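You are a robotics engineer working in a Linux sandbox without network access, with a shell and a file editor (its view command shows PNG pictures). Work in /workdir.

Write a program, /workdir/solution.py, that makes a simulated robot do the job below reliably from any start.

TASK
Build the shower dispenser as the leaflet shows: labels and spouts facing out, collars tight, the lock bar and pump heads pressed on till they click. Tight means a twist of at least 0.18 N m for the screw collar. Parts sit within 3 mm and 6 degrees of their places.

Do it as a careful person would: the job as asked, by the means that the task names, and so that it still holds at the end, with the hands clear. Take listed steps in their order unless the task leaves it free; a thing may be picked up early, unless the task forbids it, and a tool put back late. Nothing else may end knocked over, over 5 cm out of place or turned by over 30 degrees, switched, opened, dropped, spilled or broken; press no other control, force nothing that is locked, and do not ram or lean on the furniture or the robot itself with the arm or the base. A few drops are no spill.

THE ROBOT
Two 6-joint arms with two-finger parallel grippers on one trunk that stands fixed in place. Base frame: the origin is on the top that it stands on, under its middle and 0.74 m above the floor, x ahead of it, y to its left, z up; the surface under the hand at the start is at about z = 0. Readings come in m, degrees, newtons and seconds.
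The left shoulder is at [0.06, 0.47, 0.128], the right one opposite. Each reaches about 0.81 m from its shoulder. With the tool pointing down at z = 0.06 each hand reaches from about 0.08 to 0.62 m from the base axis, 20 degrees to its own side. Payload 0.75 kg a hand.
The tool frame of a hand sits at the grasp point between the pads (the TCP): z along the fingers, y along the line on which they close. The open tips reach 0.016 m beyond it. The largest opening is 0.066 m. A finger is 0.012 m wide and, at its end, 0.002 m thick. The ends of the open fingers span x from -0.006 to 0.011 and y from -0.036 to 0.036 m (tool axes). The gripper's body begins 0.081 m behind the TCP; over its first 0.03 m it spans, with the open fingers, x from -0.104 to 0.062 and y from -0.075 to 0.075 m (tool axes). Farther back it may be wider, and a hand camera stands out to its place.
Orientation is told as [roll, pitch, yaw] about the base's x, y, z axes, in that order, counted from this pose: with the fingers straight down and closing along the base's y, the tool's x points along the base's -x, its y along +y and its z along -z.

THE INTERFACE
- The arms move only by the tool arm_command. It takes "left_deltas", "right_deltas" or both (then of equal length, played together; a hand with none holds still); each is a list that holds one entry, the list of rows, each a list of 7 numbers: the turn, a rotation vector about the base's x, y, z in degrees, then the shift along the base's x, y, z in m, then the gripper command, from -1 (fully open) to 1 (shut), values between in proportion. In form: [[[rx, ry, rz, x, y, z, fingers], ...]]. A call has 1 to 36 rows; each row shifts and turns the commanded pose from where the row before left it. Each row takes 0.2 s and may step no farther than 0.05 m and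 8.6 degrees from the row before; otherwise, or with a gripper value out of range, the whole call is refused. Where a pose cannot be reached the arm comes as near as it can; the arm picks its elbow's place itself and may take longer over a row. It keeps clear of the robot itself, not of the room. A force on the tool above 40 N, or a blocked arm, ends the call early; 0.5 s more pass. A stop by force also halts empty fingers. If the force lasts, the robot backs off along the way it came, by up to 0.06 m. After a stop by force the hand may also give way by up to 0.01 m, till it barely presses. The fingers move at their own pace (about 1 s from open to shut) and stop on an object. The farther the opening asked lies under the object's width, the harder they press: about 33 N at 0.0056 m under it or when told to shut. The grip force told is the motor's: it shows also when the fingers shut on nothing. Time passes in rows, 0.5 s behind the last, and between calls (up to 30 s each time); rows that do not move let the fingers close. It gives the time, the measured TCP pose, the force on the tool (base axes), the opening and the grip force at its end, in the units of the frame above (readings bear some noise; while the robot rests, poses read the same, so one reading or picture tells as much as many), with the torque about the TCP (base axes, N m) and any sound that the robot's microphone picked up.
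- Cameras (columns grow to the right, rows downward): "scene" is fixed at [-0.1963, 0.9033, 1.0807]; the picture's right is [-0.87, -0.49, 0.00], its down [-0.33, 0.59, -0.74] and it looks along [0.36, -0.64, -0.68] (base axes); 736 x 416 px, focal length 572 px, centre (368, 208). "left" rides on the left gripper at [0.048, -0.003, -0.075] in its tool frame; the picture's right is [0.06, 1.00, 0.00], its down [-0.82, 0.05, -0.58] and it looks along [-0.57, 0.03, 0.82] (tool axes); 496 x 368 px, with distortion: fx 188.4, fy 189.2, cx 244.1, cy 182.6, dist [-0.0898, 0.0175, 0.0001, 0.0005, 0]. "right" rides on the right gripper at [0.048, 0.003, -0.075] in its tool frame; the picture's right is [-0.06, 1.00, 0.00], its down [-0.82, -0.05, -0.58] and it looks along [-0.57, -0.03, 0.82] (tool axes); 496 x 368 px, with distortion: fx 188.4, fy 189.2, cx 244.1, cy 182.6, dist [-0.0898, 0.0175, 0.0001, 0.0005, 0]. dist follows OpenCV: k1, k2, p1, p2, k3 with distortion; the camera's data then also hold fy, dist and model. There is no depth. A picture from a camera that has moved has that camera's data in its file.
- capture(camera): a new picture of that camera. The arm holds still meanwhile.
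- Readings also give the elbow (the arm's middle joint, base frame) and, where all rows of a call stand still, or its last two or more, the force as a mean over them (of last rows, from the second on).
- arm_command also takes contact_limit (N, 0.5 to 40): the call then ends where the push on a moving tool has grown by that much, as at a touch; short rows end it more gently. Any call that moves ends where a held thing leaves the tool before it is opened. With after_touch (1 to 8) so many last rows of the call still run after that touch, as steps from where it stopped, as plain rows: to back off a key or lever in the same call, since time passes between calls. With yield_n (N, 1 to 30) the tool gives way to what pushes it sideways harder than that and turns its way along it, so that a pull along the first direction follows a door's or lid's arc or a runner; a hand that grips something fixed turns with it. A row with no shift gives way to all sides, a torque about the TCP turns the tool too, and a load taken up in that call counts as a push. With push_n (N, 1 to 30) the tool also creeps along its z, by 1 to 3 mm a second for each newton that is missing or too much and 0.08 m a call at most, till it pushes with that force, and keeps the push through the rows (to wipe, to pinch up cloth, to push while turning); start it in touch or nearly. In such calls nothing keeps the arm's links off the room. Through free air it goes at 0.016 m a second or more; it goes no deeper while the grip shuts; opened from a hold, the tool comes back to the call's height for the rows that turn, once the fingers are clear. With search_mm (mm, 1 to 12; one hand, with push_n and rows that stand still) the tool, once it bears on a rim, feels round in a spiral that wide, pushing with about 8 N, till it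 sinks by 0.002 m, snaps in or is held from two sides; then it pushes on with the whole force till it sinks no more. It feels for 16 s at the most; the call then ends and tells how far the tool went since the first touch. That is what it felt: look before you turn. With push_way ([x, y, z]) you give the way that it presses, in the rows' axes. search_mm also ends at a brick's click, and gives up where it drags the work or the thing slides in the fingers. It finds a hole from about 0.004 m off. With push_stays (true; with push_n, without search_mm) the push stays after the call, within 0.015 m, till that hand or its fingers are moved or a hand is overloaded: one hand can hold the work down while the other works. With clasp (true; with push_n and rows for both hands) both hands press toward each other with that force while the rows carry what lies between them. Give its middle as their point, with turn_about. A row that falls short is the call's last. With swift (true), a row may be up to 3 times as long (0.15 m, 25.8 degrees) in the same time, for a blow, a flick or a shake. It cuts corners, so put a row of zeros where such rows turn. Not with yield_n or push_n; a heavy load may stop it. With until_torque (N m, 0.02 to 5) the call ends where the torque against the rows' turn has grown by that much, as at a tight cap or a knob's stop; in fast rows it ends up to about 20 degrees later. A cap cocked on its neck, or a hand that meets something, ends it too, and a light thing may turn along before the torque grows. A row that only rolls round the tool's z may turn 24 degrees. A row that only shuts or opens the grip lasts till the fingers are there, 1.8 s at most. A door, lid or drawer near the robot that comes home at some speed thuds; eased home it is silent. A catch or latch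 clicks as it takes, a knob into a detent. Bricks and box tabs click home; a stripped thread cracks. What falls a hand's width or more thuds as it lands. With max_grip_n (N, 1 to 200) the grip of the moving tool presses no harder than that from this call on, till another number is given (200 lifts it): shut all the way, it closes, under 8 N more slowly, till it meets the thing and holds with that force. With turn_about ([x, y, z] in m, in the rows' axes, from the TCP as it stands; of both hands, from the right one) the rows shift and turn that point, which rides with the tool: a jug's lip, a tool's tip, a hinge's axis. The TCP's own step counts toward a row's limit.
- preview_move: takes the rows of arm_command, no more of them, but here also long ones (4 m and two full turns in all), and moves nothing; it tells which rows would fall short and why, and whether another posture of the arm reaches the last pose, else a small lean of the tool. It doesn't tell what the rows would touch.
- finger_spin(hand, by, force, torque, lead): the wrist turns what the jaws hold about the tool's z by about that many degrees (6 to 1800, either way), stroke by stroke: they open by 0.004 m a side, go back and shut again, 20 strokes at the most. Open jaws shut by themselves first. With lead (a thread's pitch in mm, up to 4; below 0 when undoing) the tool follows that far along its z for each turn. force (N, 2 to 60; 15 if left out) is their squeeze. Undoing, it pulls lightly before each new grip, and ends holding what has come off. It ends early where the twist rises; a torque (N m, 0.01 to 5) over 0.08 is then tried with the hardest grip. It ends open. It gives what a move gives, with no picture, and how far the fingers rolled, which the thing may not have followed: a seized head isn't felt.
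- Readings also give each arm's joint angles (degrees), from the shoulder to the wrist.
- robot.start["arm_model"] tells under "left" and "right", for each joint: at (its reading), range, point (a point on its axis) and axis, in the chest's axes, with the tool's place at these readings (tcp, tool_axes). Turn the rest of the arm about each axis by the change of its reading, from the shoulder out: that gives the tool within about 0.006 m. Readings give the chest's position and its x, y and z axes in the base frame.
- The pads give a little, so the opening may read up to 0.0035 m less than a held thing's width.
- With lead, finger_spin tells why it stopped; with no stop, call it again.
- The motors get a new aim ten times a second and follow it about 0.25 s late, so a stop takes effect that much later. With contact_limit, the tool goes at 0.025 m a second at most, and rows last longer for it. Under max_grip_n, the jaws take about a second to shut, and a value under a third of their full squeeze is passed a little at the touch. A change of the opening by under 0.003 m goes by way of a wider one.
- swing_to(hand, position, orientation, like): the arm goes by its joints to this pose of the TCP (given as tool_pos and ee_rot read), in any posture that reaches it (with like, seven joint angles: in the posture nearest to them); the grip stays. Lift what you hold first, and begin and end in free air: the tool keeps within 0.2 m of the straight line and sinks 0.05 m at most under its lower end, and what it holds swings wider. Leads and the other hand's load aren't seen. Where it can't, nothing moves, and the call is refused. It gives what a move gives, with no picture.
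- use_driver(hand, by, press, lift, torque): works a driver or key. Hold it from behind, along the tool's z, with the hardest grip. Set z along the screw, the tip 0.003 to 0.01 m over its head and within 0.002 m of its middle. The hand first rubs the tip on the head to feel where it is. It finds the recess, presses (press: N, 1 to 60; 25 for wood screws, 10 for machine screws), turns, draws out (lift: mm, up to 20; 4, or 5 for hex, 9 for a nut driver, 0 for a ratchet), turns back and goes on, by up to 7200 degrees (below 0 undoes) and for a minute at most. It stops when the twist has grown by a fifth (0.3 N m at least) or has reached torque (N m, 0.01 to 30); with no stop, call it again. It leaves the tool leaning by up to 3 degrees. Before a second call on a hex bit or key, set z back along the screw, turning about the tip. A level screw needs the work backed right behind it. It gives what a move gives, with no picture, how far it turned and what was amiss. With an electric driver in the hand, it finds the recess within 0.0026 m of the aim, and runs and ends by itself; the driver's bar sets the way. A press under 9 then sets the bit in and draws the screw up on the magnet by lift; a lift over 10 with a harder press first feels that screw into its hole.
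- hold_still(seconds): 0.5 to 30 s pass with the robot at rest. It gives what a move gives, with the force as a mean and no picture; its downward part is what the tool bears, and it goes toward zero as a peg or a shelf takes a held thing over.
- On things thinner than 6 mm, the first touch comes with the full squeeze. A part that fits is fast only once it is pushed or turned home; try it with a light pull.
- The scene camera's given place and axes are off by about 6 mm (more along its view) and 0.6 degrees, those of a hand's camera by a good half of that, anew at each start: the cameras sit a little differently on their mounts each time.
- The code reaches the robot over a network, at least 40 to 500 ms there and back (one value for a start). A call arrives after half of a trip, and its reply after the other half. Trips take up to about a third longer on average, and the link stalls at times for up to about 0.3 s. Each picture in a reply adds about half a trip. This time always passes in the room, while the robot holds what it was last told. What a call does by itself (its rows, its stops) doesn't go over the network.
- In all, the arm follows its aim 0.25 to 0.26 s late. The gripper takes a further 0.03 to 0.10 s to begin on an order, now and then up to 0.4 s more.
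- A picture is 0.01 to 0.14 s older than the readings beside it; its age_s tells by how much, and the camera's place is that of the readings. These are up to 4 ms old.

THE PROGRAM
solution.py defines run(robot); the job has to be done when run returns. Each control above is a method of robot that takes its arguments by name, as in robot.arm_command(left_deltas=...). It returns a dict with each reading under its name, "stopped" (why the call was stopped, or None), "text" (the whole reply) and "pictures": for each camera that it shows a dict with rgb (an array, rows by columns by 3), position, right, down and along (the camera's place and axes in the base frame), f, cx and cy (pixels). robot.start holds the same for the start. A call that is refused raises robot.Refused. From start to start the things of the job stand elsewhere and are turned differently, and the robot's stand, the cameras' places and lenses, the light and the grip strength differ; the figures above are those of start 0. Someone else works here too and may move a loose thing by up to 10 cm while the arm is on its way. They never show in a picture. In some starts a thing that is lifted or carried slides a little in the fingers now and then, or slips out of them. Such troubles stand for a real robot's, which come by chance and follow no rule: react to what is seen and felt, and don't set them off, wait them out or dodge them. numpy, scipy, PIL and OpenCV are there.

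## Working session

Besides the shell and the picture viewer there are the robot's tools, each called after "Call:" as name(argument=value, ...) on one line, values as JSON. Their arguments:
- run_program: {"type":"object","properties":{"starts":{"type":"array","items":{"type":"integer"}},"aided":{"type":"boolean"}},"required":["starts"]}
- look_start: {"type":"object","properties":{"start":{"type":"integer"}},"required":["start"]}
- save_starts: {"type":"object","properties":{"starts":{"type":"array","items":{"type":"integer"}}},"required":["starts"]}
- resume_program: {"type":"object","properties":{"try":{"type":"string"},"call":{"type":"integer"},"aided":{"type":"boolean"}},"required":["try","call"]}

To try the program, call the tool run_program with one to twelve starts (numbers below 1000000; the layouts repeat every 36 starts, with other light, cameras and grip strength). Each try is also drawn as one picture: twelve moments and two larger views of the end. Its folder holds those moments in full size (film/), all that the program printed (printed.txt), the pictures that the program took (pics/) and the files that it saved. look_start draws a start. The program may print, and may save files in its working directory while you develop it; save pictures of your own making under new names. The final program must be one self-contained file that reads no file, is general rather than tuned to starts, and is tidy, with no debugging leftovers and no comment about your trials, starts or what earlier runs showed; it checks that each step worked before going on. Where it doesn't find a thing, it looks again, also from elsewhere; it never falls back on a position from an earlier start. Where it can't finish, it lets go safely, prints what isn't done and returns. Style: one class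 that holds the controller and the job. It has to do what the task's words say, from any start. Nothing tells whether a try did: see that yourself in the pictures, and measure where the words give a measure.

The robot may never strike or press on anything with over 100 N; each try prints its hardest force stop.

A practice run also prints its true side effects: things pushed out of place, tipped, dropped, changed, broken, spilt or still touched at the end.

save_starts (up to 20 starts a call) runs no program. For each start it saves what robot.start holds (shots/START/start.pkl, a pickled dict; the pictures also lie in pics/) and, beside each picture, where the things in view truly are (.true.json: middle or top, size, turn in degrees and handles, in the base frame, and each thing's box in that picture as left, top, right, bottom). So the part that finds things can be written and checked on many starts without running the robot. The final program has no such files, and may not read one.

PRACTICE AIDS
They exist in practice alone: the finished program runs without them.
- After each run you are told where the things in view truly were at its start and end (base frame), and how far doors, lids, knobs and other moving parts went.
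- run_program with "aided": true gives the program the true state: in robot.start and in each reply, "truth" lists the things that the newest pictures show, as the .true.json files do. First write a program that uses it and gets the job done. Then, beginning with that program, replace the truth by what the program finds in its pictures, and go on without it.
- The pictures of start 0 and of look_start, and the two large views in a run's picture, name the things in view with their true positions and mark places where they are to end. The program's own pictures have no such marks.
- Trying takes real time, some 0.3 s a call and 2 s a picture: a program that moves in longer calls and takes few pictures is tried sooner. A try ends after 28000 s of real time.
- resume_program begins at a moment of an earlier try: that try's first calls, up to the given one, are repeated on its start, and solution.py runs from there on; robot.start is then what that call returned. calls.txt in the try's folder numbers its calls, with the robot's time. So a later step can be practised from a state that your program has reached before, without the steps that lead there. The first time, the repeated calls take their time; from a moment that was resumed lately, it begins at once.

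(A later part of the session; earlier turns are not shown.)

```bash
cd /workdir; ls; wc -l src/* dev/*.py; cat src/a_geo.py src/b_shape.py
```

```text
dev
pics
runs
shots
solution.py
src
start0
v
   175 src/a_geo.py
   246 src/b_shape.py
   206 src/c_vis.py
   120 src/d_cal.py
   104 src/e_find.py
   165 src/f_plan.py
   212 src/m_ctl.py
   146 src/n_see.py
   274 src/o_move.py
    10 dev/aims.py
    35 dev/ba.py
    40 dev/ba0.py
    62 dev/ba1.py
    17 dev/ba2.py
    41 dev/base.py
    33 dev/cal.py
    80 dev/dbg.py
    43 dev/dim.py
     7 dev/drift.py
    94 dev/eng.py
    19 dev/ex1.py
    22 dev/ex2.py
    19 dev/ex3.py
    35 dev/ex4.py
    30 dev/ex5.py
    13 dev/ex6.py
    29 dev/ex7.py
     8 dev/ex8.py
    51 dev/ex9.py
    33 dev/f1.py
    22 dev/fd.py
    25 dev/k1.py
    16 dev/kin.py
    28 dev/lib.py
     4 dev/mk.py
    11 dev/mont.py
    12 dev/sh.py
     2 dev/t.py
     9 dev/up.py
    16 dev/v1.py
    13 dev/zoom.py
  2527 total
"""Builds the shower dispenser: bottles, dip-tube pumps, collars, lock bar and pump heads.

Lengths are in metres and angles in radians. Poses are 4x4 matrices in the base frame.
"""
from functools import partial
from types import SimpleNamespace as Record

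import cv2
import numpy as np
from scipy.sparse.csgraph import dijkstra
from scipy.spatial.transform import Rotation

DEG = np.pi / 180
UP = np.array([0.0, 0.0, 1.0])
SIDE = {"left": 1, "right": -1}


# ---------------------------------------------------------------- geometry

def unit(v):
    v = np.asarray(v, float)
    return v / np.maximum(np.linalg.norm(v, axis=-1, keepdims=True), 1e-12)


def turn(axis, angle):
    """Rotation matrices about the x, y or z axis (0, 1, 2)."""
    angle = np.asarray(angle, float)
    i, j = (axis + 1) % 3, (axis + 2) % 3
    out = np.zeros(angle.shape + (3, 3))
    out[..., axis, axis] = 1
    out[..., i, i] = out[..., j, j] = np.cos(angle)
    out[..., j, i] = np.sin(angle)
    out[..., i, j] = -np.sin(angle)
    return out


def rotation(vector):
    return cv2.Rodrigues(np.asarray(vector, float))[0]


def rotvec(matrix):
    return Rotation.from_matrix(matrix).as_rotvec()


def frame(position=(0, 0, 0), axes=np.eye(3)):
    position, axes = np.asarray(position, float), np.asarray(axes, float)
    out = np.zeros(np.broadcast_shapes(position.shape[:-1], axes.shape[:-2]) + (4, 4))
    out[..., :3, :3], out[..., :3, 3], out[..., 3, 3] = axes, position, 1
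    return out


def upright(position, yaw=0.0):
    return frame(position, turn(2, yaw))


def inverse(pose):
    axes = np.swapaxes(pose[..., :3, :3], -1, -2)
    return frame(-(axes @ pose[..., :3, 3:])[..., 0], axes)


def carry(pose, points):
    """Points given in the frame of a pose, in the frame that the pose is given in."""
    return np.asarray(points, float) @ np.swapaxes(pose[..., :3, :3], -1, -2) + (
        pose[:3, 3] if pose.ndim == 2 else pose[..., None, :3, 3])


def nudged(pose, step):
    """A pose turned by step[:3] about its own origin and shifted by step[3:], in base axes."""
    return frame(pose[:3, 3] + step[3:], rotation(step[:3]) @ pose[:3, :3])


def step_between(start, end):
    return np.r_[rotvec(end[:3, :3] @ start[:3, :3].T), end[:3, 3] - start[:3, 3]]


def shifted(pose, shift):
    return frame(pose[..., :3, 3] + shift, pose[..., :3, :3])


def raised(pose, height):
    return shifted(pose, UP * height)


def yaw_of(pose):
    return np.arctan2(pose[1, 0], pose[0, 0])


def lean_of(pose):
    return np.arccos(np.clip(pose[2, 2], -1, 1))


def wrapped(angle, period=2 * np.pi):
    return (angle + period / 2) % period - period / 2


def apart(a, b):
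    """Horizontal distance between two poses."""
    return float(np.linalg.norm(a[:2, 3] - b[:2, 3]))


# -------------------------------------------------------------- kinematics

SHOULDER = {hand: np.array([0.06, 0.47 * side, 0.128]) for hand, side in SIDE.items()}
UPPER_ARM, UPPER_BEND, FOREARM, HAND = 0.30594, 11.31 * DEG, 0.3, 0.2
JOINT_LOW = np.array([-165, -95, 27, -165, 14, -168]) * DEG
JOINT_HIGH = np.array([165, 66, 170, 165, 121, 168]) * DEG
TOOL_DOWN = np.diag([-1.0, 1.0, -1.0])
WRIST_TO_TOOL = turn(1, 90 * DEG)
CAMERA_MOUNT = {
    "left": frame((0.0478, -0.0029, -0.076), rotation(np.array([-28.0, -26.47, 83.63]) * DEG)),
    "right": frame((0.048, 0.0027, -0.076), rotation(np.array([-26.83, -28.53, 90.22]) * DEG)),
}


def tool_at(position, yaw=0.0, lean=0.0):
    """Tool pose: fingers down, leant about their closing line (camera side down), then turned."""
    return frame(position, turn(2, yaw) @ turn(1, -np.asarray(lean)) @ TOOL_DOWN)


def arm_chain(hand, joints):
    """Elbow, wrist and tool pose for joint angles of shape (..., 6)."""
    heading, shoulder, elbow, twist, bend, roll = np.moveaxis(np.asarray(joints, float), -1, 0)
    base = turn(2, heading)
    elbow_at = SHOULDER[hand] + UPPER_ARM * (base @ turn(1, shoulder + UPPER_BEND))[..., 2]
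    forearm = base @ turn(1, shoulder + elbow - 90 * DEG)
    wrist_at = elbow_at + FOREARM * forearm[..., 0]
    axes = forearm @ turn(0, twist) @ turn(1, bend) @ turn(0, roll) @ WRIST_TO_TOOL
    return elbow_at, wrist_at, frame(wrist_at + HAND * axes[..., 2], axes)


def tool_pose(hand, joints):
    return arm_chain(hand, joints)[2]


def joints_for(hand, pose):
    """Joint angles for tool poses; poses beyond reach give a stretched, out-of-range elbow."""
    reach = pose[..., :3, 3] - HAND * pose[..., :3, 2] - SHOULDER[hand]
    heading = np.arctan2(reach[..., 1], reach[..., 0])
    span = np.linalg.norm(reach, axis=-1)
    at_shoulder = np.arccos(np.clip((UPPER_ARM ** 2 + span ** 2 - FOREARM ** 2) / (2 * UPPER_ARM * span), -1, 1))
    at_elbow = np.arccos(np.clip((UPPER_ARM ** 2 + FOREARM ** 2 - span ** 2) / (2 * UPPER_ARM * FOREARM), -1, 1))
    shoulder = np.arccos(reach[..., 2] / span) - at_shoulder - UPPER_BEND
    elbow = np.pi - at_elbow + UPPER_BEND
    forearm = turn(2, heading) @ turn(1, shoulder + elbow - 90 * DEG)
    wrist = np.swapaxes(forearm, -1, -2) @ pose[..., :3, :3] @ WRIST_TO_TOOL.T
    twist = np.arctan2(wrist[..., 1, 0], -wrist[..., 2, 0])
    bend = np.arccos(np.clip(wrist[..., 0, 0], -1, 1))
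    roll = np.arctan2(wrist[..., 0, 1], wrist[..., 0, 2])
    return np.stack([heading, shoulder, elbow, twist, bend, roll], -1)


def joint_margin(joints):
    return np.minimum(joints - JOINT_LOW, JOINT_HIGH - joints).min(-1)


def joint_slack(hand, joints):
    """By how much the joints' aim must lead them before they move down, and before they move up."""
    elbow, wrist, tool = arm_chain(hand, joints)
    load = 0.6 * wrist + 0.4 * tool[..., :3, 3]
    high = np.broadcast_to([0.17, -0.05, -0.05, 0.17, 0.27, 0.15], np.shape(joints))
    low = -np.array(high)
    low[..., 1] = -3.7 * np.linalg.norm((load - SHOULDER[hand])[..., :2], axis=-1)
    low[..., 2] = -0.25 - 2.7 * np.linalg.norm((load - elbow)[..., :2], axis=-1)
    return low * DEG, high * DEG


def spaced(hand, corners, shift, angle):
    """Joint angles along straight lines between corners, in steps that move the tool no more than this."""
    dense = np.vstack([np.linspace(a, b, 24, endpoint=False) for a, b in zip(corners, corners[1:])] + [corners[-1]])
    poses = tool_pose(hand, dense)
    turns = np.linalg.norm(rotvec(poses[1:, :3, :3] @ np.swapaxes(poses[:-1, :3, :3], 1, 2)), axis=1)
    shifts = np.linalg.norm(np.diff(poses[:, :3, 3], axis=0), axis=1)
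    length = np.r_[0, np.cumsum(np.maximum(shifts / shift, turns / angle) + 1e-9)]
    marks = np.linspace(0, length[-1], int(np.ceil(length[-1])) + 1)
    return np.stack([np.interp(marks, length, column) for column in dense.T], -1)


# ------------------------------------------------------------------ shapes
# An edge sample is: point, direction, outward normal, radius of the rod that it is the
# silhouette of, and contrast (1: lighter inside, -1: darker inside, 0: either).
# A solid is: centre, half sizes, and 1 for a cylinder about z or 0 for a box.

def samples(points, direction, outward, radius, contrast):
    count = len(points)
    return np.c_[points, np.broadcast_to(direction, (count, 3)), np.broadcast_to(outward, (count, 3)),
                 np.broadcast_to(radius, count), np.full(count, contrast)]


def between(a, b, count):
    a, b = np.asarray(a, float), np.asarray(b, float)
    return a + np.multiply.outer((np.arange(count) + 0.5) / count, b - a)


def circle(z, radius, count, x=0.0, y=0.0, arc=(0, 2 * np.pi)):
    angle = between(*arc, count)
    return np.c_[x + radius * np.cos(angle), y + radius * np.sin(angle), np.full(count, z)]


def lattice(xs, ys, zs):
    return np.stack(np.meshgrid(xs, ys, zs, indexing="ij"), -1).reshape(-1, 3).astype(float)


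def line(a, b, count, outward=(0, 0, 0), contrast=0):
    return samples(between(a, b, count), unit(np.subtract(b, a)), outward, 0, contrast)


def ring(z, radius, count, contrast=0, x=0.0, y=0.0, arc=(0, 2 * np.pi)):
    outward = circle(0, 1, count, arc=arc)
    return samples(circle(z, radius, count, x, y, arc), np.cross(UP, outward), outward, 0, contrast)


def rod(a, b, radius, count, contrast=0):
    return np.vstack([samples(between(a, b, count), unit(np.subtract(b, a)), (0, 0, 0), side * radius, contrast)
                      for side in (-1, 1)])


def rectangle(x, y, z, along_x, along_y, contrast=0, shift=0.0):
    return np.vstack(
        [line((-x, shift + k * y, z), (x, shift + k * y, z), along_x, (0, k, 0), contrast) for k in (-1, 1)]
        + [line((k * x, shift - y, z), (k * x, shift + y, z), along_y, (k, 0, 0), contrast) for k in (-1, 1)])


def block(half_x, half_y, bottom, top, x=0.0, y=0.0):
    return [x, y, (bottom + top) / 2, half_x, half_y, (top - bottom) / 2, 0]


def cylinder(radius, bottom, top, x=0.0, y=0.0):
    return [x, y, (bottom + top) / 2, radius, radius, (top - bottom) / 2, 1]


def shape(edges, solids, probes=(), core=None, period=0.0, yaws=1, cell=0.005, places=400):
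    """probes: (points, colour, weight) that a search tests, at so many yaws, on a grid of this cell;
    core: probes that hold at any yaw, and pick so many places; period: the span of the yaws."""
    solids = np.array(solids, float).reshape(-1, 7)
    hulls = [solid[:3] + solid[3:6] * (np.r_[circle(-1, 1.08, 8), circle(1, 1.08, 8)] if solid[6]
                                       else lattice([-1, 1], [-1, 1], [-1, 1])) for solid in solids]
    return Record(edges=np.vstack([np.zeros((0, 11)), *edges]), solids=solids, hulls=hulls, probes=probes, core=core,
                  period=period, yaws=yaws, cell=cell, places=places)


BAY_PITCH, POST_Y, POST_TOP, PIN_TOP, CRADLE_FLOOR, CRADLE_RIM = 0.068, 0.12, 0.1335, 0.149, 0.007, 0.045


def cradle_shape():
    edges = [rectangle(0.0396, 0.1347, 0.007, 8, 24)]
    solids = [block(0.0396, 0.1347, 0, 0.007)]
    for k in (-1, 1):
        edges += [line((k * 0.0307, -0.1, CRADLE_RIM), (k * 0.0307, 0.1, CRADLE_RIM), 20, (k, 0, 0), 1),
                  line((k * 0.0272, -0.1, CRADLE_RIM), (k * 0.0272, 0.1, CRADLE_RIM), 20, (-k, 0, 0), 1),
                  line((-0.025, k * 0.0951, CRADLE_RIM), (0.025, k * 0.0951, CRADLE_RIM), 8, (0, -k, 0), 1),
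                  rectangle(0.025, 0.0069, CRADLE_RIM, 8, 0, 1, k * 0.034),
                  line((-0.0116, k * 0.1566, 0.0036), (0.0116, k * 0.1566, 0.0036), 4, (0, k, 0)),
                  rectangle(0.0116, 0.009, 0.0036, 0, 3, 0, k * 0.147),
                  rod((0, k * POST_Y, 0.05), (0, k * POST_Y, POST_TOP), 0.0069, 10),
                  ring(POST_TOP, 0.0069, 10, 1, y=k * POST_Y),
                  rod((0, k * POST_Y, 0.1355), (0, k * POST_Y, 0.146), 0.003, 3)]
        solids += [block(0.00175, 0.1026, 0, CRADLE_RIM, x=k * 0.02895),
                   block(0.0307, 0.00375, 0, CRADLE_RIM, y=k * 0.09885),
                   block(0.0307, 0.0069, 0, CRADLE_RIM, y=k * 0.034),
                   cylinder(0.0069, 0, POST_TOP, y=k * POST_Y), cylinder(0.003, POST_TOP, PIN_TOP, y=k * POST_Y)]
    probes = [(lattice([-0.03, 0, 0.03], np.linspace(-0.125, 0.125, 7), [0.007]), "plain", 1),
              (np.r_[lattice([-0.058, 0.058], np.linspace(-0.13, 0.13, 7), [0.007]),
                     lattice([-0.028, 0.028], [-0.15, 0.15], [0.007])], "table", 1)]
    return shape(edges, solids, probes, [(circle(0.007, 0.015, 3), "plain", 1)], np.pi, 45, 0.006, 1500)


BOTTLE_TOP, BOTTLE_HALF, NECK_RADIUS = 0.141, 0.0248, 0.0128
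RACK_TOP, RACK_PITCH, TUBE_END, PUMP_TOP = 0.136, 0.06, -0.125, 0.04
COLLAR_RADIUS, COLLAR_TOP, HEAD_TOP, BAR_THICKNESS, REST_TOP = 0.0172, 0.0185, 0.021, 0.006, 0.014
THREAD_START, THREAD_PITCH, HEAD_SEAT = -0.005, 0.003, 0.028


def bottle_shape(colour):
    """Origin: the middle of its foot. The label is on its -x face."""
    inner = BOTTLE_HALF - 0.005
    edges = [rod((x, y, 0.01), (x, y, 0.118), 0.005, 10) for x in (-inner, inner) for y in (-inner, inner)]
    edges += [ring(BOTTLE_TOP, 0.0102, 16, -1), rod((0, 0, 0.127), (0, 0, 0.139), NECK_RADIUS, 2)]
    for k in (-1, 1):
        edges += [line((-inner, k * BOTTLE_HALF, z), (inner, k * BOTTLE_HALF, z), 5, (0, k, 0)) for z in (0.0027, 0.1217)]
        edges += [line((k * BOTTLE_HALF, -inner, z), (k * BOTTLE_HALF, inner, z), 5, (k, 0, 0)) for z in (0.0027, 0.1217)]
    solids = [block(BOTTLE_HALF, inner, 0.0027, 0.1217), block(inner, BOTTLE_HALF, 0.0027, 0.1217),
              block(0.0232, 0.0232, 0, 0.1235), cylinder(NECK_RADIUS, 0.12, BOTTLE_TOP - 0.001)]
    corners = [-0.02, 0.02]
    probes = [(lattice(corners, corners, [0.12]), colour, 2), (lattice(corners, corners, [0.02, 0.07]), colour, 1),
              (circle(0.135, 0.008, 3), colour, 0.5), (circle(0.125, 0.048, 8), "not " + colour, 1)]
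    return shape(edges, solids, probes, [(circle(0.12, 0.018, 5), colour, 2), (lattice([0], [0], [0.02, 0.07]), colour, 1)], np.pi / 2, 6)


def pump_shape():
    """Origin: the underside of its flange."""
    edges = [ring(0.003, 0.0132, 20, 1), rod((0, 0, 0.005), (0, 0, 0.021), 0.0068, 4), ring(0.0215, 0.0062, 8),
             rod((0, 0, 0.025), (0, 0, 0.039), 0.0039, 4), rod((0, 0, -0.045), (0, 0, -0.12), 0.0025, 8, 1)]
    solids = [cylinder(0.0132, 0, 0.003), cylinder(0.0068, 0, 0.0215), cylinder(0.0039, 0, PUMP_TOP),
              cylinder(0.008, -0.03, 0), cylinder(0.0025, TUBE_END, 0)]
    probes = [(np.r_[circle(0.003, 0.009, 6), between((0, 0, 0.01), (0, 0, 0.04), 3)], "pale", 1),
              (circle(0.003, 0.02, 8), "not pale", 1)]
    return shape(edges, solids, probes, probes, cell=0.003, places=3000)


def rack_shape():
    edges = [rectangle(0.02, 0.095, RACK_TOP, 4, 16)]
    edges += [line((x, y, 0.005), (x, y, 0.13), 6) for x in (-0.02, 0.02) for y in (-0.095, 0.095)]
    solids = [block(0.02, 0.095, RACK_TOP - 0.008, RACK_TOP)] + [block(0.02, 0.00475, 0, RACK_TOP, y=y) for y in (-0.09025, 0.09025)]
    probes = [(lattice([-0.014, 0.014], [-0.088, -0.03, 0.03, 0.088], [RACK_TOP]), "wood", 2),
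              (lattice([-0.012, 0.012], [-0.09, 0.09], [0.02, 0.07]), "wood", 1),
              (lattice([-0.04, 0.04], [-0.06, 0, 0.06], [RACK_TOP]), "not wood", 1)]
    return shape(edges, solids, probes, [(circle(RACK_TOP, 0.018, 6), "wood", 1), (circle(RACK_TOP, 0.006, 3), "pale", 1)], np.pi, 45, 0.004, 400)


def collar_shape():
    edges = [ring(COLLAR_TOP - 0.0007, COLLAR_RADIUS, 20, -1), ring(0.002, COLLAR_RADIUS, 20, -1),
             rod((0, 0, 0.003), (0, 0, 0.017), COLLAR_RADIUS, 3, -1)]
    probes = [(circle(0.014, 0.0125, 8), "dark", 1), (circle(0.009, 0.028, 12), "not dark", 1)]
    return shape(edges, [cylinder(COLLAR_RADIUS, 0.002, COLLAR_TOP - 0.0007)], probes, probes, cell=0.004, places=6000)


def head_shape():
    """Origin: the middle of its underside. The spout points along -x."""
    edges = [ring(0.0185, 0.0126, 20, 1, arc=(-2.75, 2.75)), rod((0, 0, 0.002), (0, 0, 0.015), 0.0106, 3, 1),
             ring(0.001, 0.0106, 14, 1), rod((-0.014, 0, 0.018), (-0.036, 0, 0.018), 0.0034, 7, 1),
             line((-0.0374, -0.002, 0.018), (-0.0374, 0.002, 0.018), 2, (-1, 0, 0), 1)]
    solids = [cylinder(0.0106, 0, 0.018), cylinder(0.0126, 0.0165, 0.0185), cylinder(0.01, 0.018, HEAD_TOP),
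              block(0.0135, 0.0027, 0.0155, 0.0205, x=-0.0235)]
    probes = [(np.r_[circle(0.018, 0.007, 6), [(0, 0, 0.006)]], "pale", 1),
              (between((-0.016, 0, 0.018), (-0.036, 0, 0.018), 4), "pale", 0.6),
              (np.r_[circle(0.012, 0.023, 8, arc=(-2.4, 2.4)), lattice([-0.03], [-0.012, 0.012], [0.018])], "table", 1)]
    return shape(edges, solids, probes, [(circle(0.018, 0.007, 4), "pale", 1), (circle(0.012, 0.023, 6), "table", 1)], 2 * np.pi, 24, 0.004, 800)


def bar_shape():
    """Origin: the middle of its underside."""
    edges = [rectangle(0.027, 0.132, z, 5, 20) for z in (0.0005, BAR_THICKNESS)]
    edges += [ring(z, 0.0195, 16, y=k * BAY_PITCH) for k in (-1, 0, 1) for z in (BAR_THICKNESS,)]
    edges += [ring(BAR_THICKNESS, 0.0038, 6, y=k * POST_Y) for k in (-1, 1)]
    solids = [block(0.00375, 0.132, 0, BAR_THICKNESS, x=k * 0.02325) for k in (-1, 1)]
    solids += [block(0.027, half, 0, BAR_THICKNESS, y=k * y) for k in (-1, 1) for half, y in ((0.0145, 0.034), (0.0143, 0.1018))]
    probes = [(np.r_[lattice([-0.018, 0.018], [-0.122, -0.1, -0.034, 0.034, 0.1, 0.122], [0.005]),
                     lattice([-0.023, 0.023], [-0.068, 0, 0.068], [0.005])], "plain", 1),
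              (np.r_[lattice([-0.04, 0.04], np.linspace(-0.12, 0.12, 5), [0.003]),
                     lattice([-0.015, 0.015], [-0.146, 0.146], [0.003])], "not plain", 0.8),
              (lattice([-0.008, 0.008], [-0.068, 0, 0.068], [0.005]), "not plain", 0.4)]
    return shape(edges, solids, probes, [(circle(0.005, 0.023, 8), "plain", 1), (circle(0.005, 0.008, 4), "not plain", 1)], np.pi, 60, 0.004, 500)


def rest_shape():
    """The low wooden trestle on the table."""
    edges = [rectangle(0.0055, 0.09, 0.01, 0, 10)] + [rectangle(0.035, 0.004, REST_TOP, 6, 1, 0, y) for y in (-0.098, 0.098)]
    solids = [block(0.0055, 0.1, 0, 0.01)] + [block(0.035, 0.004, 0, REST_TOP, y=y) for y in (-0.098, 0.098)]
    probes = [(lattice([0], np.linspace(-0.09, 0.09, 7), [0.008]), "wood", 1),
              (lattice([-0.028, -0.015, 0.015, 0.028], [-0.098, 0.098], [0.01]), "wood", 1),
              (lattice([-0.022, 0.022], [-0.12, -0.07, 0, 0.07, 0.12], [0.008]), "not wood", 1)]
    return shape(edges, solids, probes, [(circle(0.008, 0, 1), "wood", 1)], np.pi, 45, 0.004, 300)


def leaflet_shape():
    """A tent card that faces along -x."""
    foot, top, half = np.array([-0.0964, 0, 0.005]), np.array([0.053, 0, 0.262]), np.array([0, 0.21, 0])
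    edges = [line(foot - half, foot + half, 30, (-1, 0, 0), 1), line(top - half, top + half, 10, (1, 0, 1), 1)]
    edges += [line(foot + k * half, top + k * half, 20, (0, k, 0), 1) for k in (-1, 1)]
    solids = [block((0.096 - x) / 2, 0.21, 0, z, x=(0.096 + x) / 2)
              for (x, _, _), (_, _, z) in zip(between(foot, top, 8) - (0.004, 0, 0), between(foot, top, 8) + 0.012 * UP)]
    face = between(foot, top, 12)
    probes = [(shifted(frame(face[[0, 3, 7]])[:, None], between(-1.1 * half, 1.1 * half, 5))[..., :3, 3].reshape(-1, 3), "pale", 1),
              (lattice([-0.12], np.linspace(-0.2, 0.2, 7), [0]), "table", 1),
              (np.r_[face[:2] + 1.12 * half, face[:2] - 1.12 * half], "table", 0.7)]
    return shape(edges, solids, probes, [(circle(0.15, 0.03, 4), "pale", 1), (circle(0, 0.14, 4), "table", 0.5)], 75 * DEG, 15, 0.012, 2000)


def finger_shape(opening):
    """The outlines of the two fingers as their camera sees them, in the tool frame."""
    edges = []
    for k in (-1, 1):
        at = np.array([0, k * opening / 2, 0]) + FINGER_OUTLINE * (1, k, 1)
        edges += [line(at[0], at[1], 14, (0, 0, 1), -1), line(at[2], at[3], 14, (0, -k, 0), -1)]
    return shape(edges, [])


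FINGER_OUTLINE = np.array([(7.5, 1.0, 17.4), (16.2, 17.0, -23.2), (-0.8, -0.5, 15.4), (-16.8, 3.8, -31.6)]) / 1000
FINGER_PARTS = [np.array(corners) / 1000 for corners in (
    [(7.5, 0, 17.4), (-0.8, -0.5, 15.4), (7.5, 1.5, 17.4), (-0.8, 1.5, 15.4),
     (19, 4.8, -38), (19, 23, -38), (-23.7, 5.7, -52), (-23.7, 23, -52)],
    [(24, 5, -42), (24, 24, -42), (-23.7, 5.7, -52), (-23.7, 24, -52),
     (21, 6, -73), (21, 24, -73), (-18, 6, -73), (-18, 24, -73)])]


# ------------------------------------------------------------------ solids

def gather(things):
    """The solids of some things, with the poses that take base points into each one's frame."""
    poses = [thing.pose @ frame(thing.shape.solids[:, :3]) for thing in things]
    solids = np.vstack([np.zeros((0, 7))] + [thing.shape.solids for thing in things])
    return Record(into=inverse(np.concatenate([np.zeros((0, 4, 4))] + poses)),
                  half=solids[:, None, 3:6], round=solids[:, None, 6] > 0)


def distance_to(solids, points):
    """Signed distance from each point to the nearest solid."""
    local = carry(solids.into, points)
    over = np.abs(local) - solids.half
    radial = np.hypot(local[..., 0], local[..., 1]) - solids.half[..., 0]
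    over[..., 0] = np.where(solids.round, radial, over[..., 0])
    over[..., 1] = np.where(solids.round, -1, over[..., 1])
    outside = np.maximum(over, 0)
    gap = np.sqrt(np.einsum("snk,snk->sn", outside, outside))
    gap += np.minimum(np.maximum(np.maximum(over[..., 0], over[..., 1]), over[..., 2]), 0)
    return gap.min(0, initial=1.0)


def hidden_by(solids, eye, points, skin=0.0004):
    """Which points a solid hides from the eye."""
    start = carry(solids.into, eye[None])
    way = carry(solids.into, points) - start
    way[np.abs(way) < 1e-9] = 1e-9
    half = solids.half - skin
    a, b = (-half - start) / way, (half - start) / way
    enter, leave = np.minimum(a, b).max(-1), np.maximum(a, b).min(-1)
    square, mixed = (way[..., :2] ** 2).sum(-1), (way[..., :2] * start[..., :2]).sum(-1)
    root = np.sqrt(np.maximum(mixed ** 2 - square * ((start[..., :2] ** 2).sum(-1) - half[..., 0] ** 2), 0))
    enter = np.where(solids.round, np.maximum(enter, (-mixed - root) / square), enter)
    leave = np.where(solids.round, np.minimum(leave, (-mixed + root) / square), leave)
    return ((enter < leave) & (enter < 1) & (leave > 0)).any(0)
```

```bash
cd /workdir; cat src/c_vis.py src/d_cal.py
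```

```text
# ---------------------------------------------------------------- pictures

def project(view, points):
    local = (points - view.pose[:3, 3]) @ view.pose[:3, :3]
    depth = np.maximum(local[..., 2], 1e-3)
    x, y = local[..., 0] / depth, local[..., 1] / depth
    square = np.minimum(x * x + y * y, 6)
    k1, k2, p1, p2 = view.dist[:4]
    gain = 1 + square * (k1 + k2 * square) + 2 * (p1 * y + p2 * x)
    return np.stack([(x * gain + p2 * square) * view.focal[0] + view.centre[0],
                     (y * gain + p1 * square) * view.focal[1] + view.centre[1]], -1)


def read_map(image, pixels):
    """Values of a one-channel map at pixels; its border row stands for all that lies outside."""
    rows, columns = image.shape
    return image[np.clip(pixels[..., 1] + 0.5, 0, rows - 1).astype(np.intp),
                 np.clip(pixels[..., 0] + 0.5, 0, columns - 1).astype(np.intp)]


def paint_hull(view, mask, corners):
    """Marks what a convex body covers in a picture."""
    local = (corners - view.pose[:3, 3]) @ view.pose[:3, :3]
    if (local[:, 2] < 0.003).all():
        return
    if (local[:, 2] < 0.003).any():
        local = between(np.repeat(local, len(local), 0), np.tile(local, (len(local), 1)), 12).reshape(-1, 3)
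        local = local[local[:, 2] > 0.003]
    if len(local) < 3:
        return
    hull = cv2.convexHull((local[:, :2] / local[:, 2:]).astype(np.float32))[:, 0]
    rim = np.swapaxes(between(hull, np.roll(hull, -1, 0), 16), 0, 1).reshape(-1, 2)
    pixels = project(view, carry(view.pose, np.c_[rim, np.ones(len(rim))]))
    cv2.fillPoly(mask, [np.clip(pixels, -5000, 5000).round().astype(np.int32)], 1)


def finger_mask(view):
    """Pixels that the fingers or the picture's border spoil."""
    mask = np.zeros(view.image.shape[:2], np.uint8)
    for side in (-1, 1):
        for corners in FINGER_PARTS:
            paint_hull(view, mask, carry(view.tool, corners * (1, side, 1) + (0, side * view.opening / 2, 0)))
    mask = cv2.dilate(mask, np.ones((5, 5)))
    mask[:3] = mask[-12:] = mask[:, :3] = mask[:, -3:] = 1
    return mask


def cover_mask(view, things):
    """Pixels that the fingers or some known things take up."""
    mask = np.zeros_like(view.mask)
    for thing in things:
        for corners in thing.shape.hulls:
            paint_hull(view, mask, carry(thing.pose, corners))
    return cv2.dilate(mask, np.ones((5, 5))) | view.mask


def log_colours(image):
    return np.log(cv2.GaussianBlur(image, (0, 0), 0.8) + 10)


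def table_colour(image):
    """Log colour of the bluish table, from the part of a picture above the fingers."""
    colours = log_colours(image)[:135:2, 40:-40:2].reshape(-1, 3)
    warmth = colours[:, 0] - colours[:, 2]
    return np.median(colours[warmth < np.quantile(warmth, 0.5)], 0)


def ramp(value, low, high):
    return np.clip((value - low) / (high - low), 0, 1)


def colour_maps(image, table):
    """How well each pixel (0 to 1) fits each colour of the job, judged against the table's."""
    red, green, blue = np.moveaxis(log_colours(image) - table.astype(np.float32), -1, 0)
    warmth, greenness = red - blue, green - (red + blue) / 2
    bluish = ramp(warmth, 0.19, 0.09)
    is_green = ramp(greenness, 0.1, 0.2) * ramp(warmth, 0.4, 0.3)
    plain = (1 - bluish) * ramp(warmth, 0.68, 0.55) * (1 - is_green)
    on_table = bluish * (1 - is_green)
    light = green - np.median(green[on_table > 0.5]) if (on_table > 0.5).any() else green
    dark = ramp(light, -0.3, -0.55)
    shine = ramp(light, 0.3, 0.5) * ramp(warmth, 0.68, 0.55) * (1 - is_green)
    maps = dict(table=on_table * (1 - shine), plain=np.maximum(plain, shine), green=is_green, dark=dark * (1 - is_green),
                pale=np.maximum(plain * ramp(light, -0.6, -0.3), shine),
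                wood=ramp(warmth, 0.55, 0.68) * ramp(warmth, 1.45, 1.2), orange=ramp(warmth, 0.7, 1.1))
    maps.update(warmth=warmth, light=light)
    return maps


def edge_points(edges, pose, eye):
    """Edge samples in the base frame as seen from the eye: points, directions, outward normals."""
    points, along, outward = carry(pose, edges[:, :3]), edges[:, 3:6] @ pose[:3, :3].T, edges[:, 6:9] @ pose[:3, :3].T
    radius = edges[:, 9:10]
    sight = eye - points
    sight -= along * (sight * along).sum(1, keepdims=True)
    span = np.linalg.norm(sight, axis=1, keepdims=True) + 1e-9
    sideways = np.cross(along, sight / span) * np.sign(radius)
    sine = np.minimum(np.abs(radius) / span, 0.99)
    points = points + np.abs(radius) * (sideways * np.sqrt(1 - sine ** 2) + sight / span * sine)
    return points, along, np.where(radius != 0, sideways, outward)


def trace_edges(view, points, along, outward, contrast, reach):
    """Looks across each edge for the picture's own edge: its offset in pixels, normal and weight."""
    pixels = project(view, points)
    tangent = unit(project(view, points + along * 1e-4) - pixels)
    normal = tangent[:, ::-1] * (-1, 1)
    normal *= np.where(((project(view, points + outward * 1e-4) - pixels) * normal).sum(1) < 0, -1, 1)[:, None]
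    steps = np.arange(-2 * int(reach + 2), 2 * int(reach + 2) + 1) * 0.5
    grid = (pixels[:, None, None] + steps[:, None, None] * normal[:, None, None]
            + np.array([-1.0, 0, 1])[:, None] * tangent[:, None, None]).reshape(len(pixels), -1, 2)
    profile = cv2.remap(view.image, grid.astype(np.float32), None, cv2.INTER_CUBIC, borderMode=cv2.BORDER_REPLICATE)
    profile = profile.reshape(len(pixels), len(steps), 3, 3).mean(2)
    slope = (profile[:, 3:] + profile[:, 2:-1] - profile[:, 1:-2] - profile[:, :-3]) / 2
    steps = steps[1:-2] + 0.25
    grey = slope.mean(2)
    strength = np.hypot(np.where(contrast[:, None] == 0, grey, np.maximum(-contrast[:, None] * grey, 0)),
                        2 * np.linalg.norm(slope - grey[..., None], axis=2))
    peak = (strength[:, 1:-1] >= strength[:, :-2]) & (strength[:, 1:-1] > strength[:, 2:])
    merit = peak * np.sqrt(strength[:, 1:-1]) * np.exp(-0.5 * (steps[1:-1] / (0.6 * reach)) ** 2)
    row, best = np.arange(len(pixels)), merit.argmax(1) + 1
    before, at, after = strength[row, best - 1], strength[row, best], strength[row, best + 1]
    offset = steps[best] + 0.25 * (before - after) / np.minimum(before - 2 * at + after, -1e-6)
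    weight = ramp(at, 2, 10) * (np.abs(offset) < reach) * (merit.max(1) > 0)
    return np.clip(offset, -reach, reach), normal, weight


def fit_pose(thing, views, slack, others=(), reaches=(5, 3.5, 2.5, 2, 1.5), prior=None, masked=True):
    """Fits a thing's edges to pictures, within slack (three turns, three shifts) of a prior pose.

    Gives the pose, its covariance, the number of edge samples in view and the share that fit.
    """
    edges, pose = thing.shape.edges, thing.pose
    prior = pose if prior is None else prior
    stiffness = np.diag(1 / np.asarray(slack, float) ** 2) if np.ndim(slack) == 1 else np.linalg.inv(slack)
    blockers = gather(others)
    in_view = []
    for view in views:
        points = edge_points(edges, pose, view.pose[:3, 3])[0]
        pixels = project(view, points)
        free = read_map(view.mask, pixels) == 0 if masked else (pixels[:, 1] > 4) & (pixels[:, 1] < len(view.mask) - 4)
        if free.any():
            free[free] = ~hidden_by(blockers, view.pose[:3, 3], points[free])
        in_view.append(np.flatnonzero(free))
    seen = matched = 0
    information = stiffness
    for reach in reaches:
        information, pull = stiffness.copy(), stiffness @ step_between(pose, prior)
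        own = gather([Record(shape=thing.shape, pose=pose)])
        seen = matched = 0
        for view, chosen in zip(views, in_view):
            if len(chosen) < 4:
                continue
            points, along, outward = edge_points(edges[chosen], pose, view.pose[:3, 3])
            keep = ~hidden_by(own, view.pose[:3, 3], points)
            if not keep.any():
                continue
            points = points[keep]
            offset, normal, weight = trace_edges(view, points, along[keep], outward[keep], edges[chosen[keep], 10], reach)
            pixels = project(view, points)
            gain = ((project(view, points + 1e-5 * np.eye(3)[:, None]) - pixels) * normal).sum(-1).T / 1e-5
            slope = np.c_[np.cross(points - pose[:3, 3], gain), gain]
            trust = weight / (1 + (offset / (0.3 * reach)) ** 2)
            information += slope.T @ (slope * trust[:, None])
            pull += slope.T @ (trust * offset)
            seen += len(points)
            matched += (np.minimum(3 * weight, 1) * (np.abs(offset) < 0.8)).sum()
        pose = nudged(pose, np.linalg.solve(information, pull))
    return Record(pose=pose, spread=np.linalg.inv(information), seen=seen, match=matched / max(seen, 1))


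def colour_score(views, masks, probes, poses):
    """For each pose, how well the pictures' colours agree with a shape's probes (-1 to 1)."""
    total, weights = np.zeros(len(poses)), np.full(len(poses), 0.3)
    for view, mask in zip(views, masks):
        middle = project(view, poses[:, :3, 3])
        near = np.flatnonzero((np.abs(middle - view.centre) < view.centre + 60).all(1))
        agree, count = np.zeros(len(near)), np.zeros(len(near))
        for points, colour, weight in probes:
            pixels = project(view, carry(poses[near], points))
            free = 1 - read_map(mask, pixels)
            value = read_map(view.colours[colour.removeprefix("not ")], pixels)
            agree += weight * (free * (2 * value - 1)).mean(1) * (-1 if colour.startswith("not ") else 1)
            count += weight * free.mean(1)
        whole = sum(weight for _, _, weight in probes)
        weight = (count / whole) ** 2 * np.minimum(0.3 / np.linalg.norm(poses[near, :3, 3] - view.pose[:3, 3], axis=1), 1.5) ** 2
        total[near] += weight * agree / np.maximum(count, 1e-6)
        weights[near] += weight
    return total / weights


def search(model, views, masks, area, count, height=0.0):
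    """The best-looking poses for a shape within area (x from, x to, y from, y to), with their scores."""
    cells = lattice(np.arange(area[0], area[1], model.cell), np.arange(area[2], area[3], model.cell), [height])
    for probes, most in (([(points[:1], *rest) for points, *rest in model.core], 6000), (model.core, model.places)):
        merit = colour_score(views, masks, probes, frame(cells))
        cells = cells[np.argsort(-merit)[:min(most, (merit > -0.1).sum())]]
    poses = upright(cells[:, None], between(-model.period / 2, model.period / 2, model.yaws)).reshape(-1, 4, 4)
    scores = colour_score(views, masks, model.probes, poses)
    best = []
    while len(best) < count and scores.max(initial=0) > 0.1:
        best.append(Record(pose=poses[scores.argmax()], score=scores.max()))
        scores[np.linalg.norm(poses[:, :2, 3] - best[-1].pose[:2, 3], axis=1) < 0.02] = 0
    return best


# ------------------------------------------------------------- calibration
# The readings come from the motors, so each joint is off by a small angle; the arm's foot and
# its camera sit a little off too. All this is found from pictures of the fingers and the cradle.

ERROR_SPREAD = np.r_[np.array([1.2, 1.0, 1.2, 3.0, 2.0, 2.0]) * DEG, [0.4 * DEG] * 3, [0.005] * 3,
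                     0.3 * DEG, 0.3 * DEG, 0.01 * DEG, 0.003, 0.003, 0.001]
CRADLE, CRADLE_AREA = cradle_shape(), (0.12, 0.42, -0.3, 0.3)


def set_errors(arm, errors):
    """errors: six joint offsets, then a step of the camera, then a step of the arm's foot."""
    shoulder = frame(SHOULDER[arm.hand])
    arm.offsets = errors[:6]
    arm.mount = CAMERA_MOUNT[arm.hand] @ nudged(np.eye(4), errors[6:12])
    arm.foot = nudged(shoulder, errors[12:]) @ inverse(shoulder)


def true_tool(arm, joints):
    """Where the tool truly is when the motors read these joint angles."""
    return arm.foot @ tool_pose(arm.hand, joints + arm.offsets)


def motor_joints(arm, pose):
    """What the motors read when the tool truly is at this pose."""
    return joints_for(arm.hand, inverse(arm.foot) @ pose) - arm.offsets


def settle_view(view, arm):
    """Gives a picture the camera pose, and the finger mask, that the arm's calibration implies."""
    view.tool = true_tool(arm, view.joints)
    view.pose = view.tool @ arm.mount
    view.mask = finger_mask(view)


def sighting(view, fit, wobble):
    """A fitted pose as seen from the camera, weighted for a camera pose that wobbles a little."""
    lever = np.eye(6)
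    lever[3:, :3] = np.cross(np.eye(3), fit.pose[:3, 3] - view.pose[:3, 3]).T
    spread = fit.spread + lever @ np.diag(np.repeat(wobble, 3) ** 2) @ lever.T
    back = np.kron(np.eye(2), fit.pose[:3, :3])
    return Record(view=view, seen=inverse(view.pose) @ fit.pose, worth=fit.seen * fit.match ** 4,
                  weight=np.linalg.inv(np.linalg.cholesky(back.T @ spread @ back)))


def sight_fingers(views):
    """Where the open fingers are, seen from their camera; the median picture drops the background."""
    view = Record(**{**vars(views[0]), "image": np.median([one.image for one in views], 0)})
    fingers = finger_shape(np.mean([one.opening for one in views]))
    across = np.linspace(-0.009, 0.009, 19)
    poses = shifted(view.tool, lattice(across, across, 2 * across) @ view.pose[:3, :3].T)
    light = log_colours(view.image).mean(2)
    inside, outside = (read_map(light, project(view, carry(poses, fingers.edges[:, :3] + k * fingers.edges[:, 6:9])))
                       for k in (-0.001, 0.001))
    best = poses[np.minimum(outside - inside, 0.5).mean(1).argmax()]
    fit = fit_pose(Record(shape=fingers, pose=best), [view], [0.5 * DEG] * 3 + [0.01] * 3, masked=False)
    return sighting(view, fit, (0.05 * DEG, 0.0002)) if fit.match > 0.7 else None


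def sight_cradle(view, guesses, slack, reaches):
    fits = [fit_pose(Record(shape=CRADLE, pose=pose), [view], slack, reaches=reaches) for pose in guesses]
    fits = [fit for fit in fits if fit.seen > 80 and fit.match > 0.55]
    if not fits:
        return None
    fit = max(fits, key=lambda one: one.match)
    fit.pose = fit.pose @ upright((0, 0, 0), np.pi * (fit.pose[0, 0] < 0))
    return sighting(view, fit, (0.07 * DEG, 0.0003))


def calibrate(arms, cradle, sightings):
    """Sets the arms' errors and the cradle's pose so as to explain the sightings best."""
    groups = [(arm, [one for one in sightings if one.view.hand == arm.hand]) for arm in arms.values()]
    ordered = [one for arm, own in groups for one in [arm.fingers] + own]
    weights = np.array([one.weight for one in ordered])

    def misfits(values):
        cradle.pose = upright((*values[:2], 0), values[2])
        errors = []
        for (arm, own), part in zip(groups, values[3:].reshape(2, -1)):
            set_errors(arm, part)
            errors.append(arm.mount @ arm.fingers.seen[None])
            if own:
                tools = true_tool(arm, np.array([one.view.joints for one in own]))
                errors.append(inverse(cradle.pose) @ tools @ arm.mount @ np.array([one.seen for one in own]))
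        errors = np.concatenate(errors)
        return (weights @ np.c_[rotvec(errors[:, :3, :3]), errors[:, :3, 3]][..., None])[..., 0]

    spread = np.r_[10, 10, 10, ERROR_SPREAD, ERROR_SPREAD]
    values = np.r_[cradle.pose[:2, 3], yaw_of(cradle.pose), np.zeros(2 * len(ERROR_SPREAD))]
    for scale in (1e3, 30, 10, 5, 4, 4):
        misfit = misfits(values)
        trust = np.repeat(1 / (1 + (misfit ** 2).sum(1) / scale ** 2), 6)
        slope = np.array([(misfits(values + 1e-6 * one) - misfit).ravel() / 1e-6 for one in np.eye(len(values))])
        values -= np.linalg.solve(slope * trust @ slope.T + np.diag(spread ** -2.0),
                                  slope * trust @ misfit.ravel() + values / spread ** 2)
    for one, misfit in zip(ordered, misfits(values)):
        one.misfit = np.linalg.norm(misfit)


def calibrate_on_cradle(arms, views):
    """Finds the cradle in the pictures and calibrates both arms on it. Gives it and its sightings."""
    sightings = []
    for view in views:
        guesses = [one.pose for one in search(CRADLE, [view], [view.mask], CRADLE_AREA, 3) if one.score > 0.3]
        sightings.append(sight_cradle(view, guesses, [4 * DEG] * 3 + [0.015] * 3, (9, 7, 5, 4, 3, 2, 2, 1.5)))
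    sightings = sorted(filter(None, sightings), key=lambda one: -one.worth)
    if not sightings:
        return None, []
    cradle = Record(kind="cradle", shape=CRADLE, pose=sightings[0].view.pose @ sightings[0].seen)
    sightings = [one for one in sightings if apart(one.view.pose @ one.seen, cradle.pose) < 0.05]
    calibrate(arms, cradle, sightings)
    for view in views:
        settle_view(view, arms[view.hand])
    sightings = list(filter(None, (sight_cradle(view, [cradle.pose], [1.5 * DEG] * 3 + [0.005] * 3, (4, 3, 2, 1.5, 1.5))
                                   for view in views)))
    calibrate(arms, cradle, sightings)
    for view in views:
        settle_view(view, arms[view.hand])
    return cradle, [one for one in sightings if one.misfit < 6]
```

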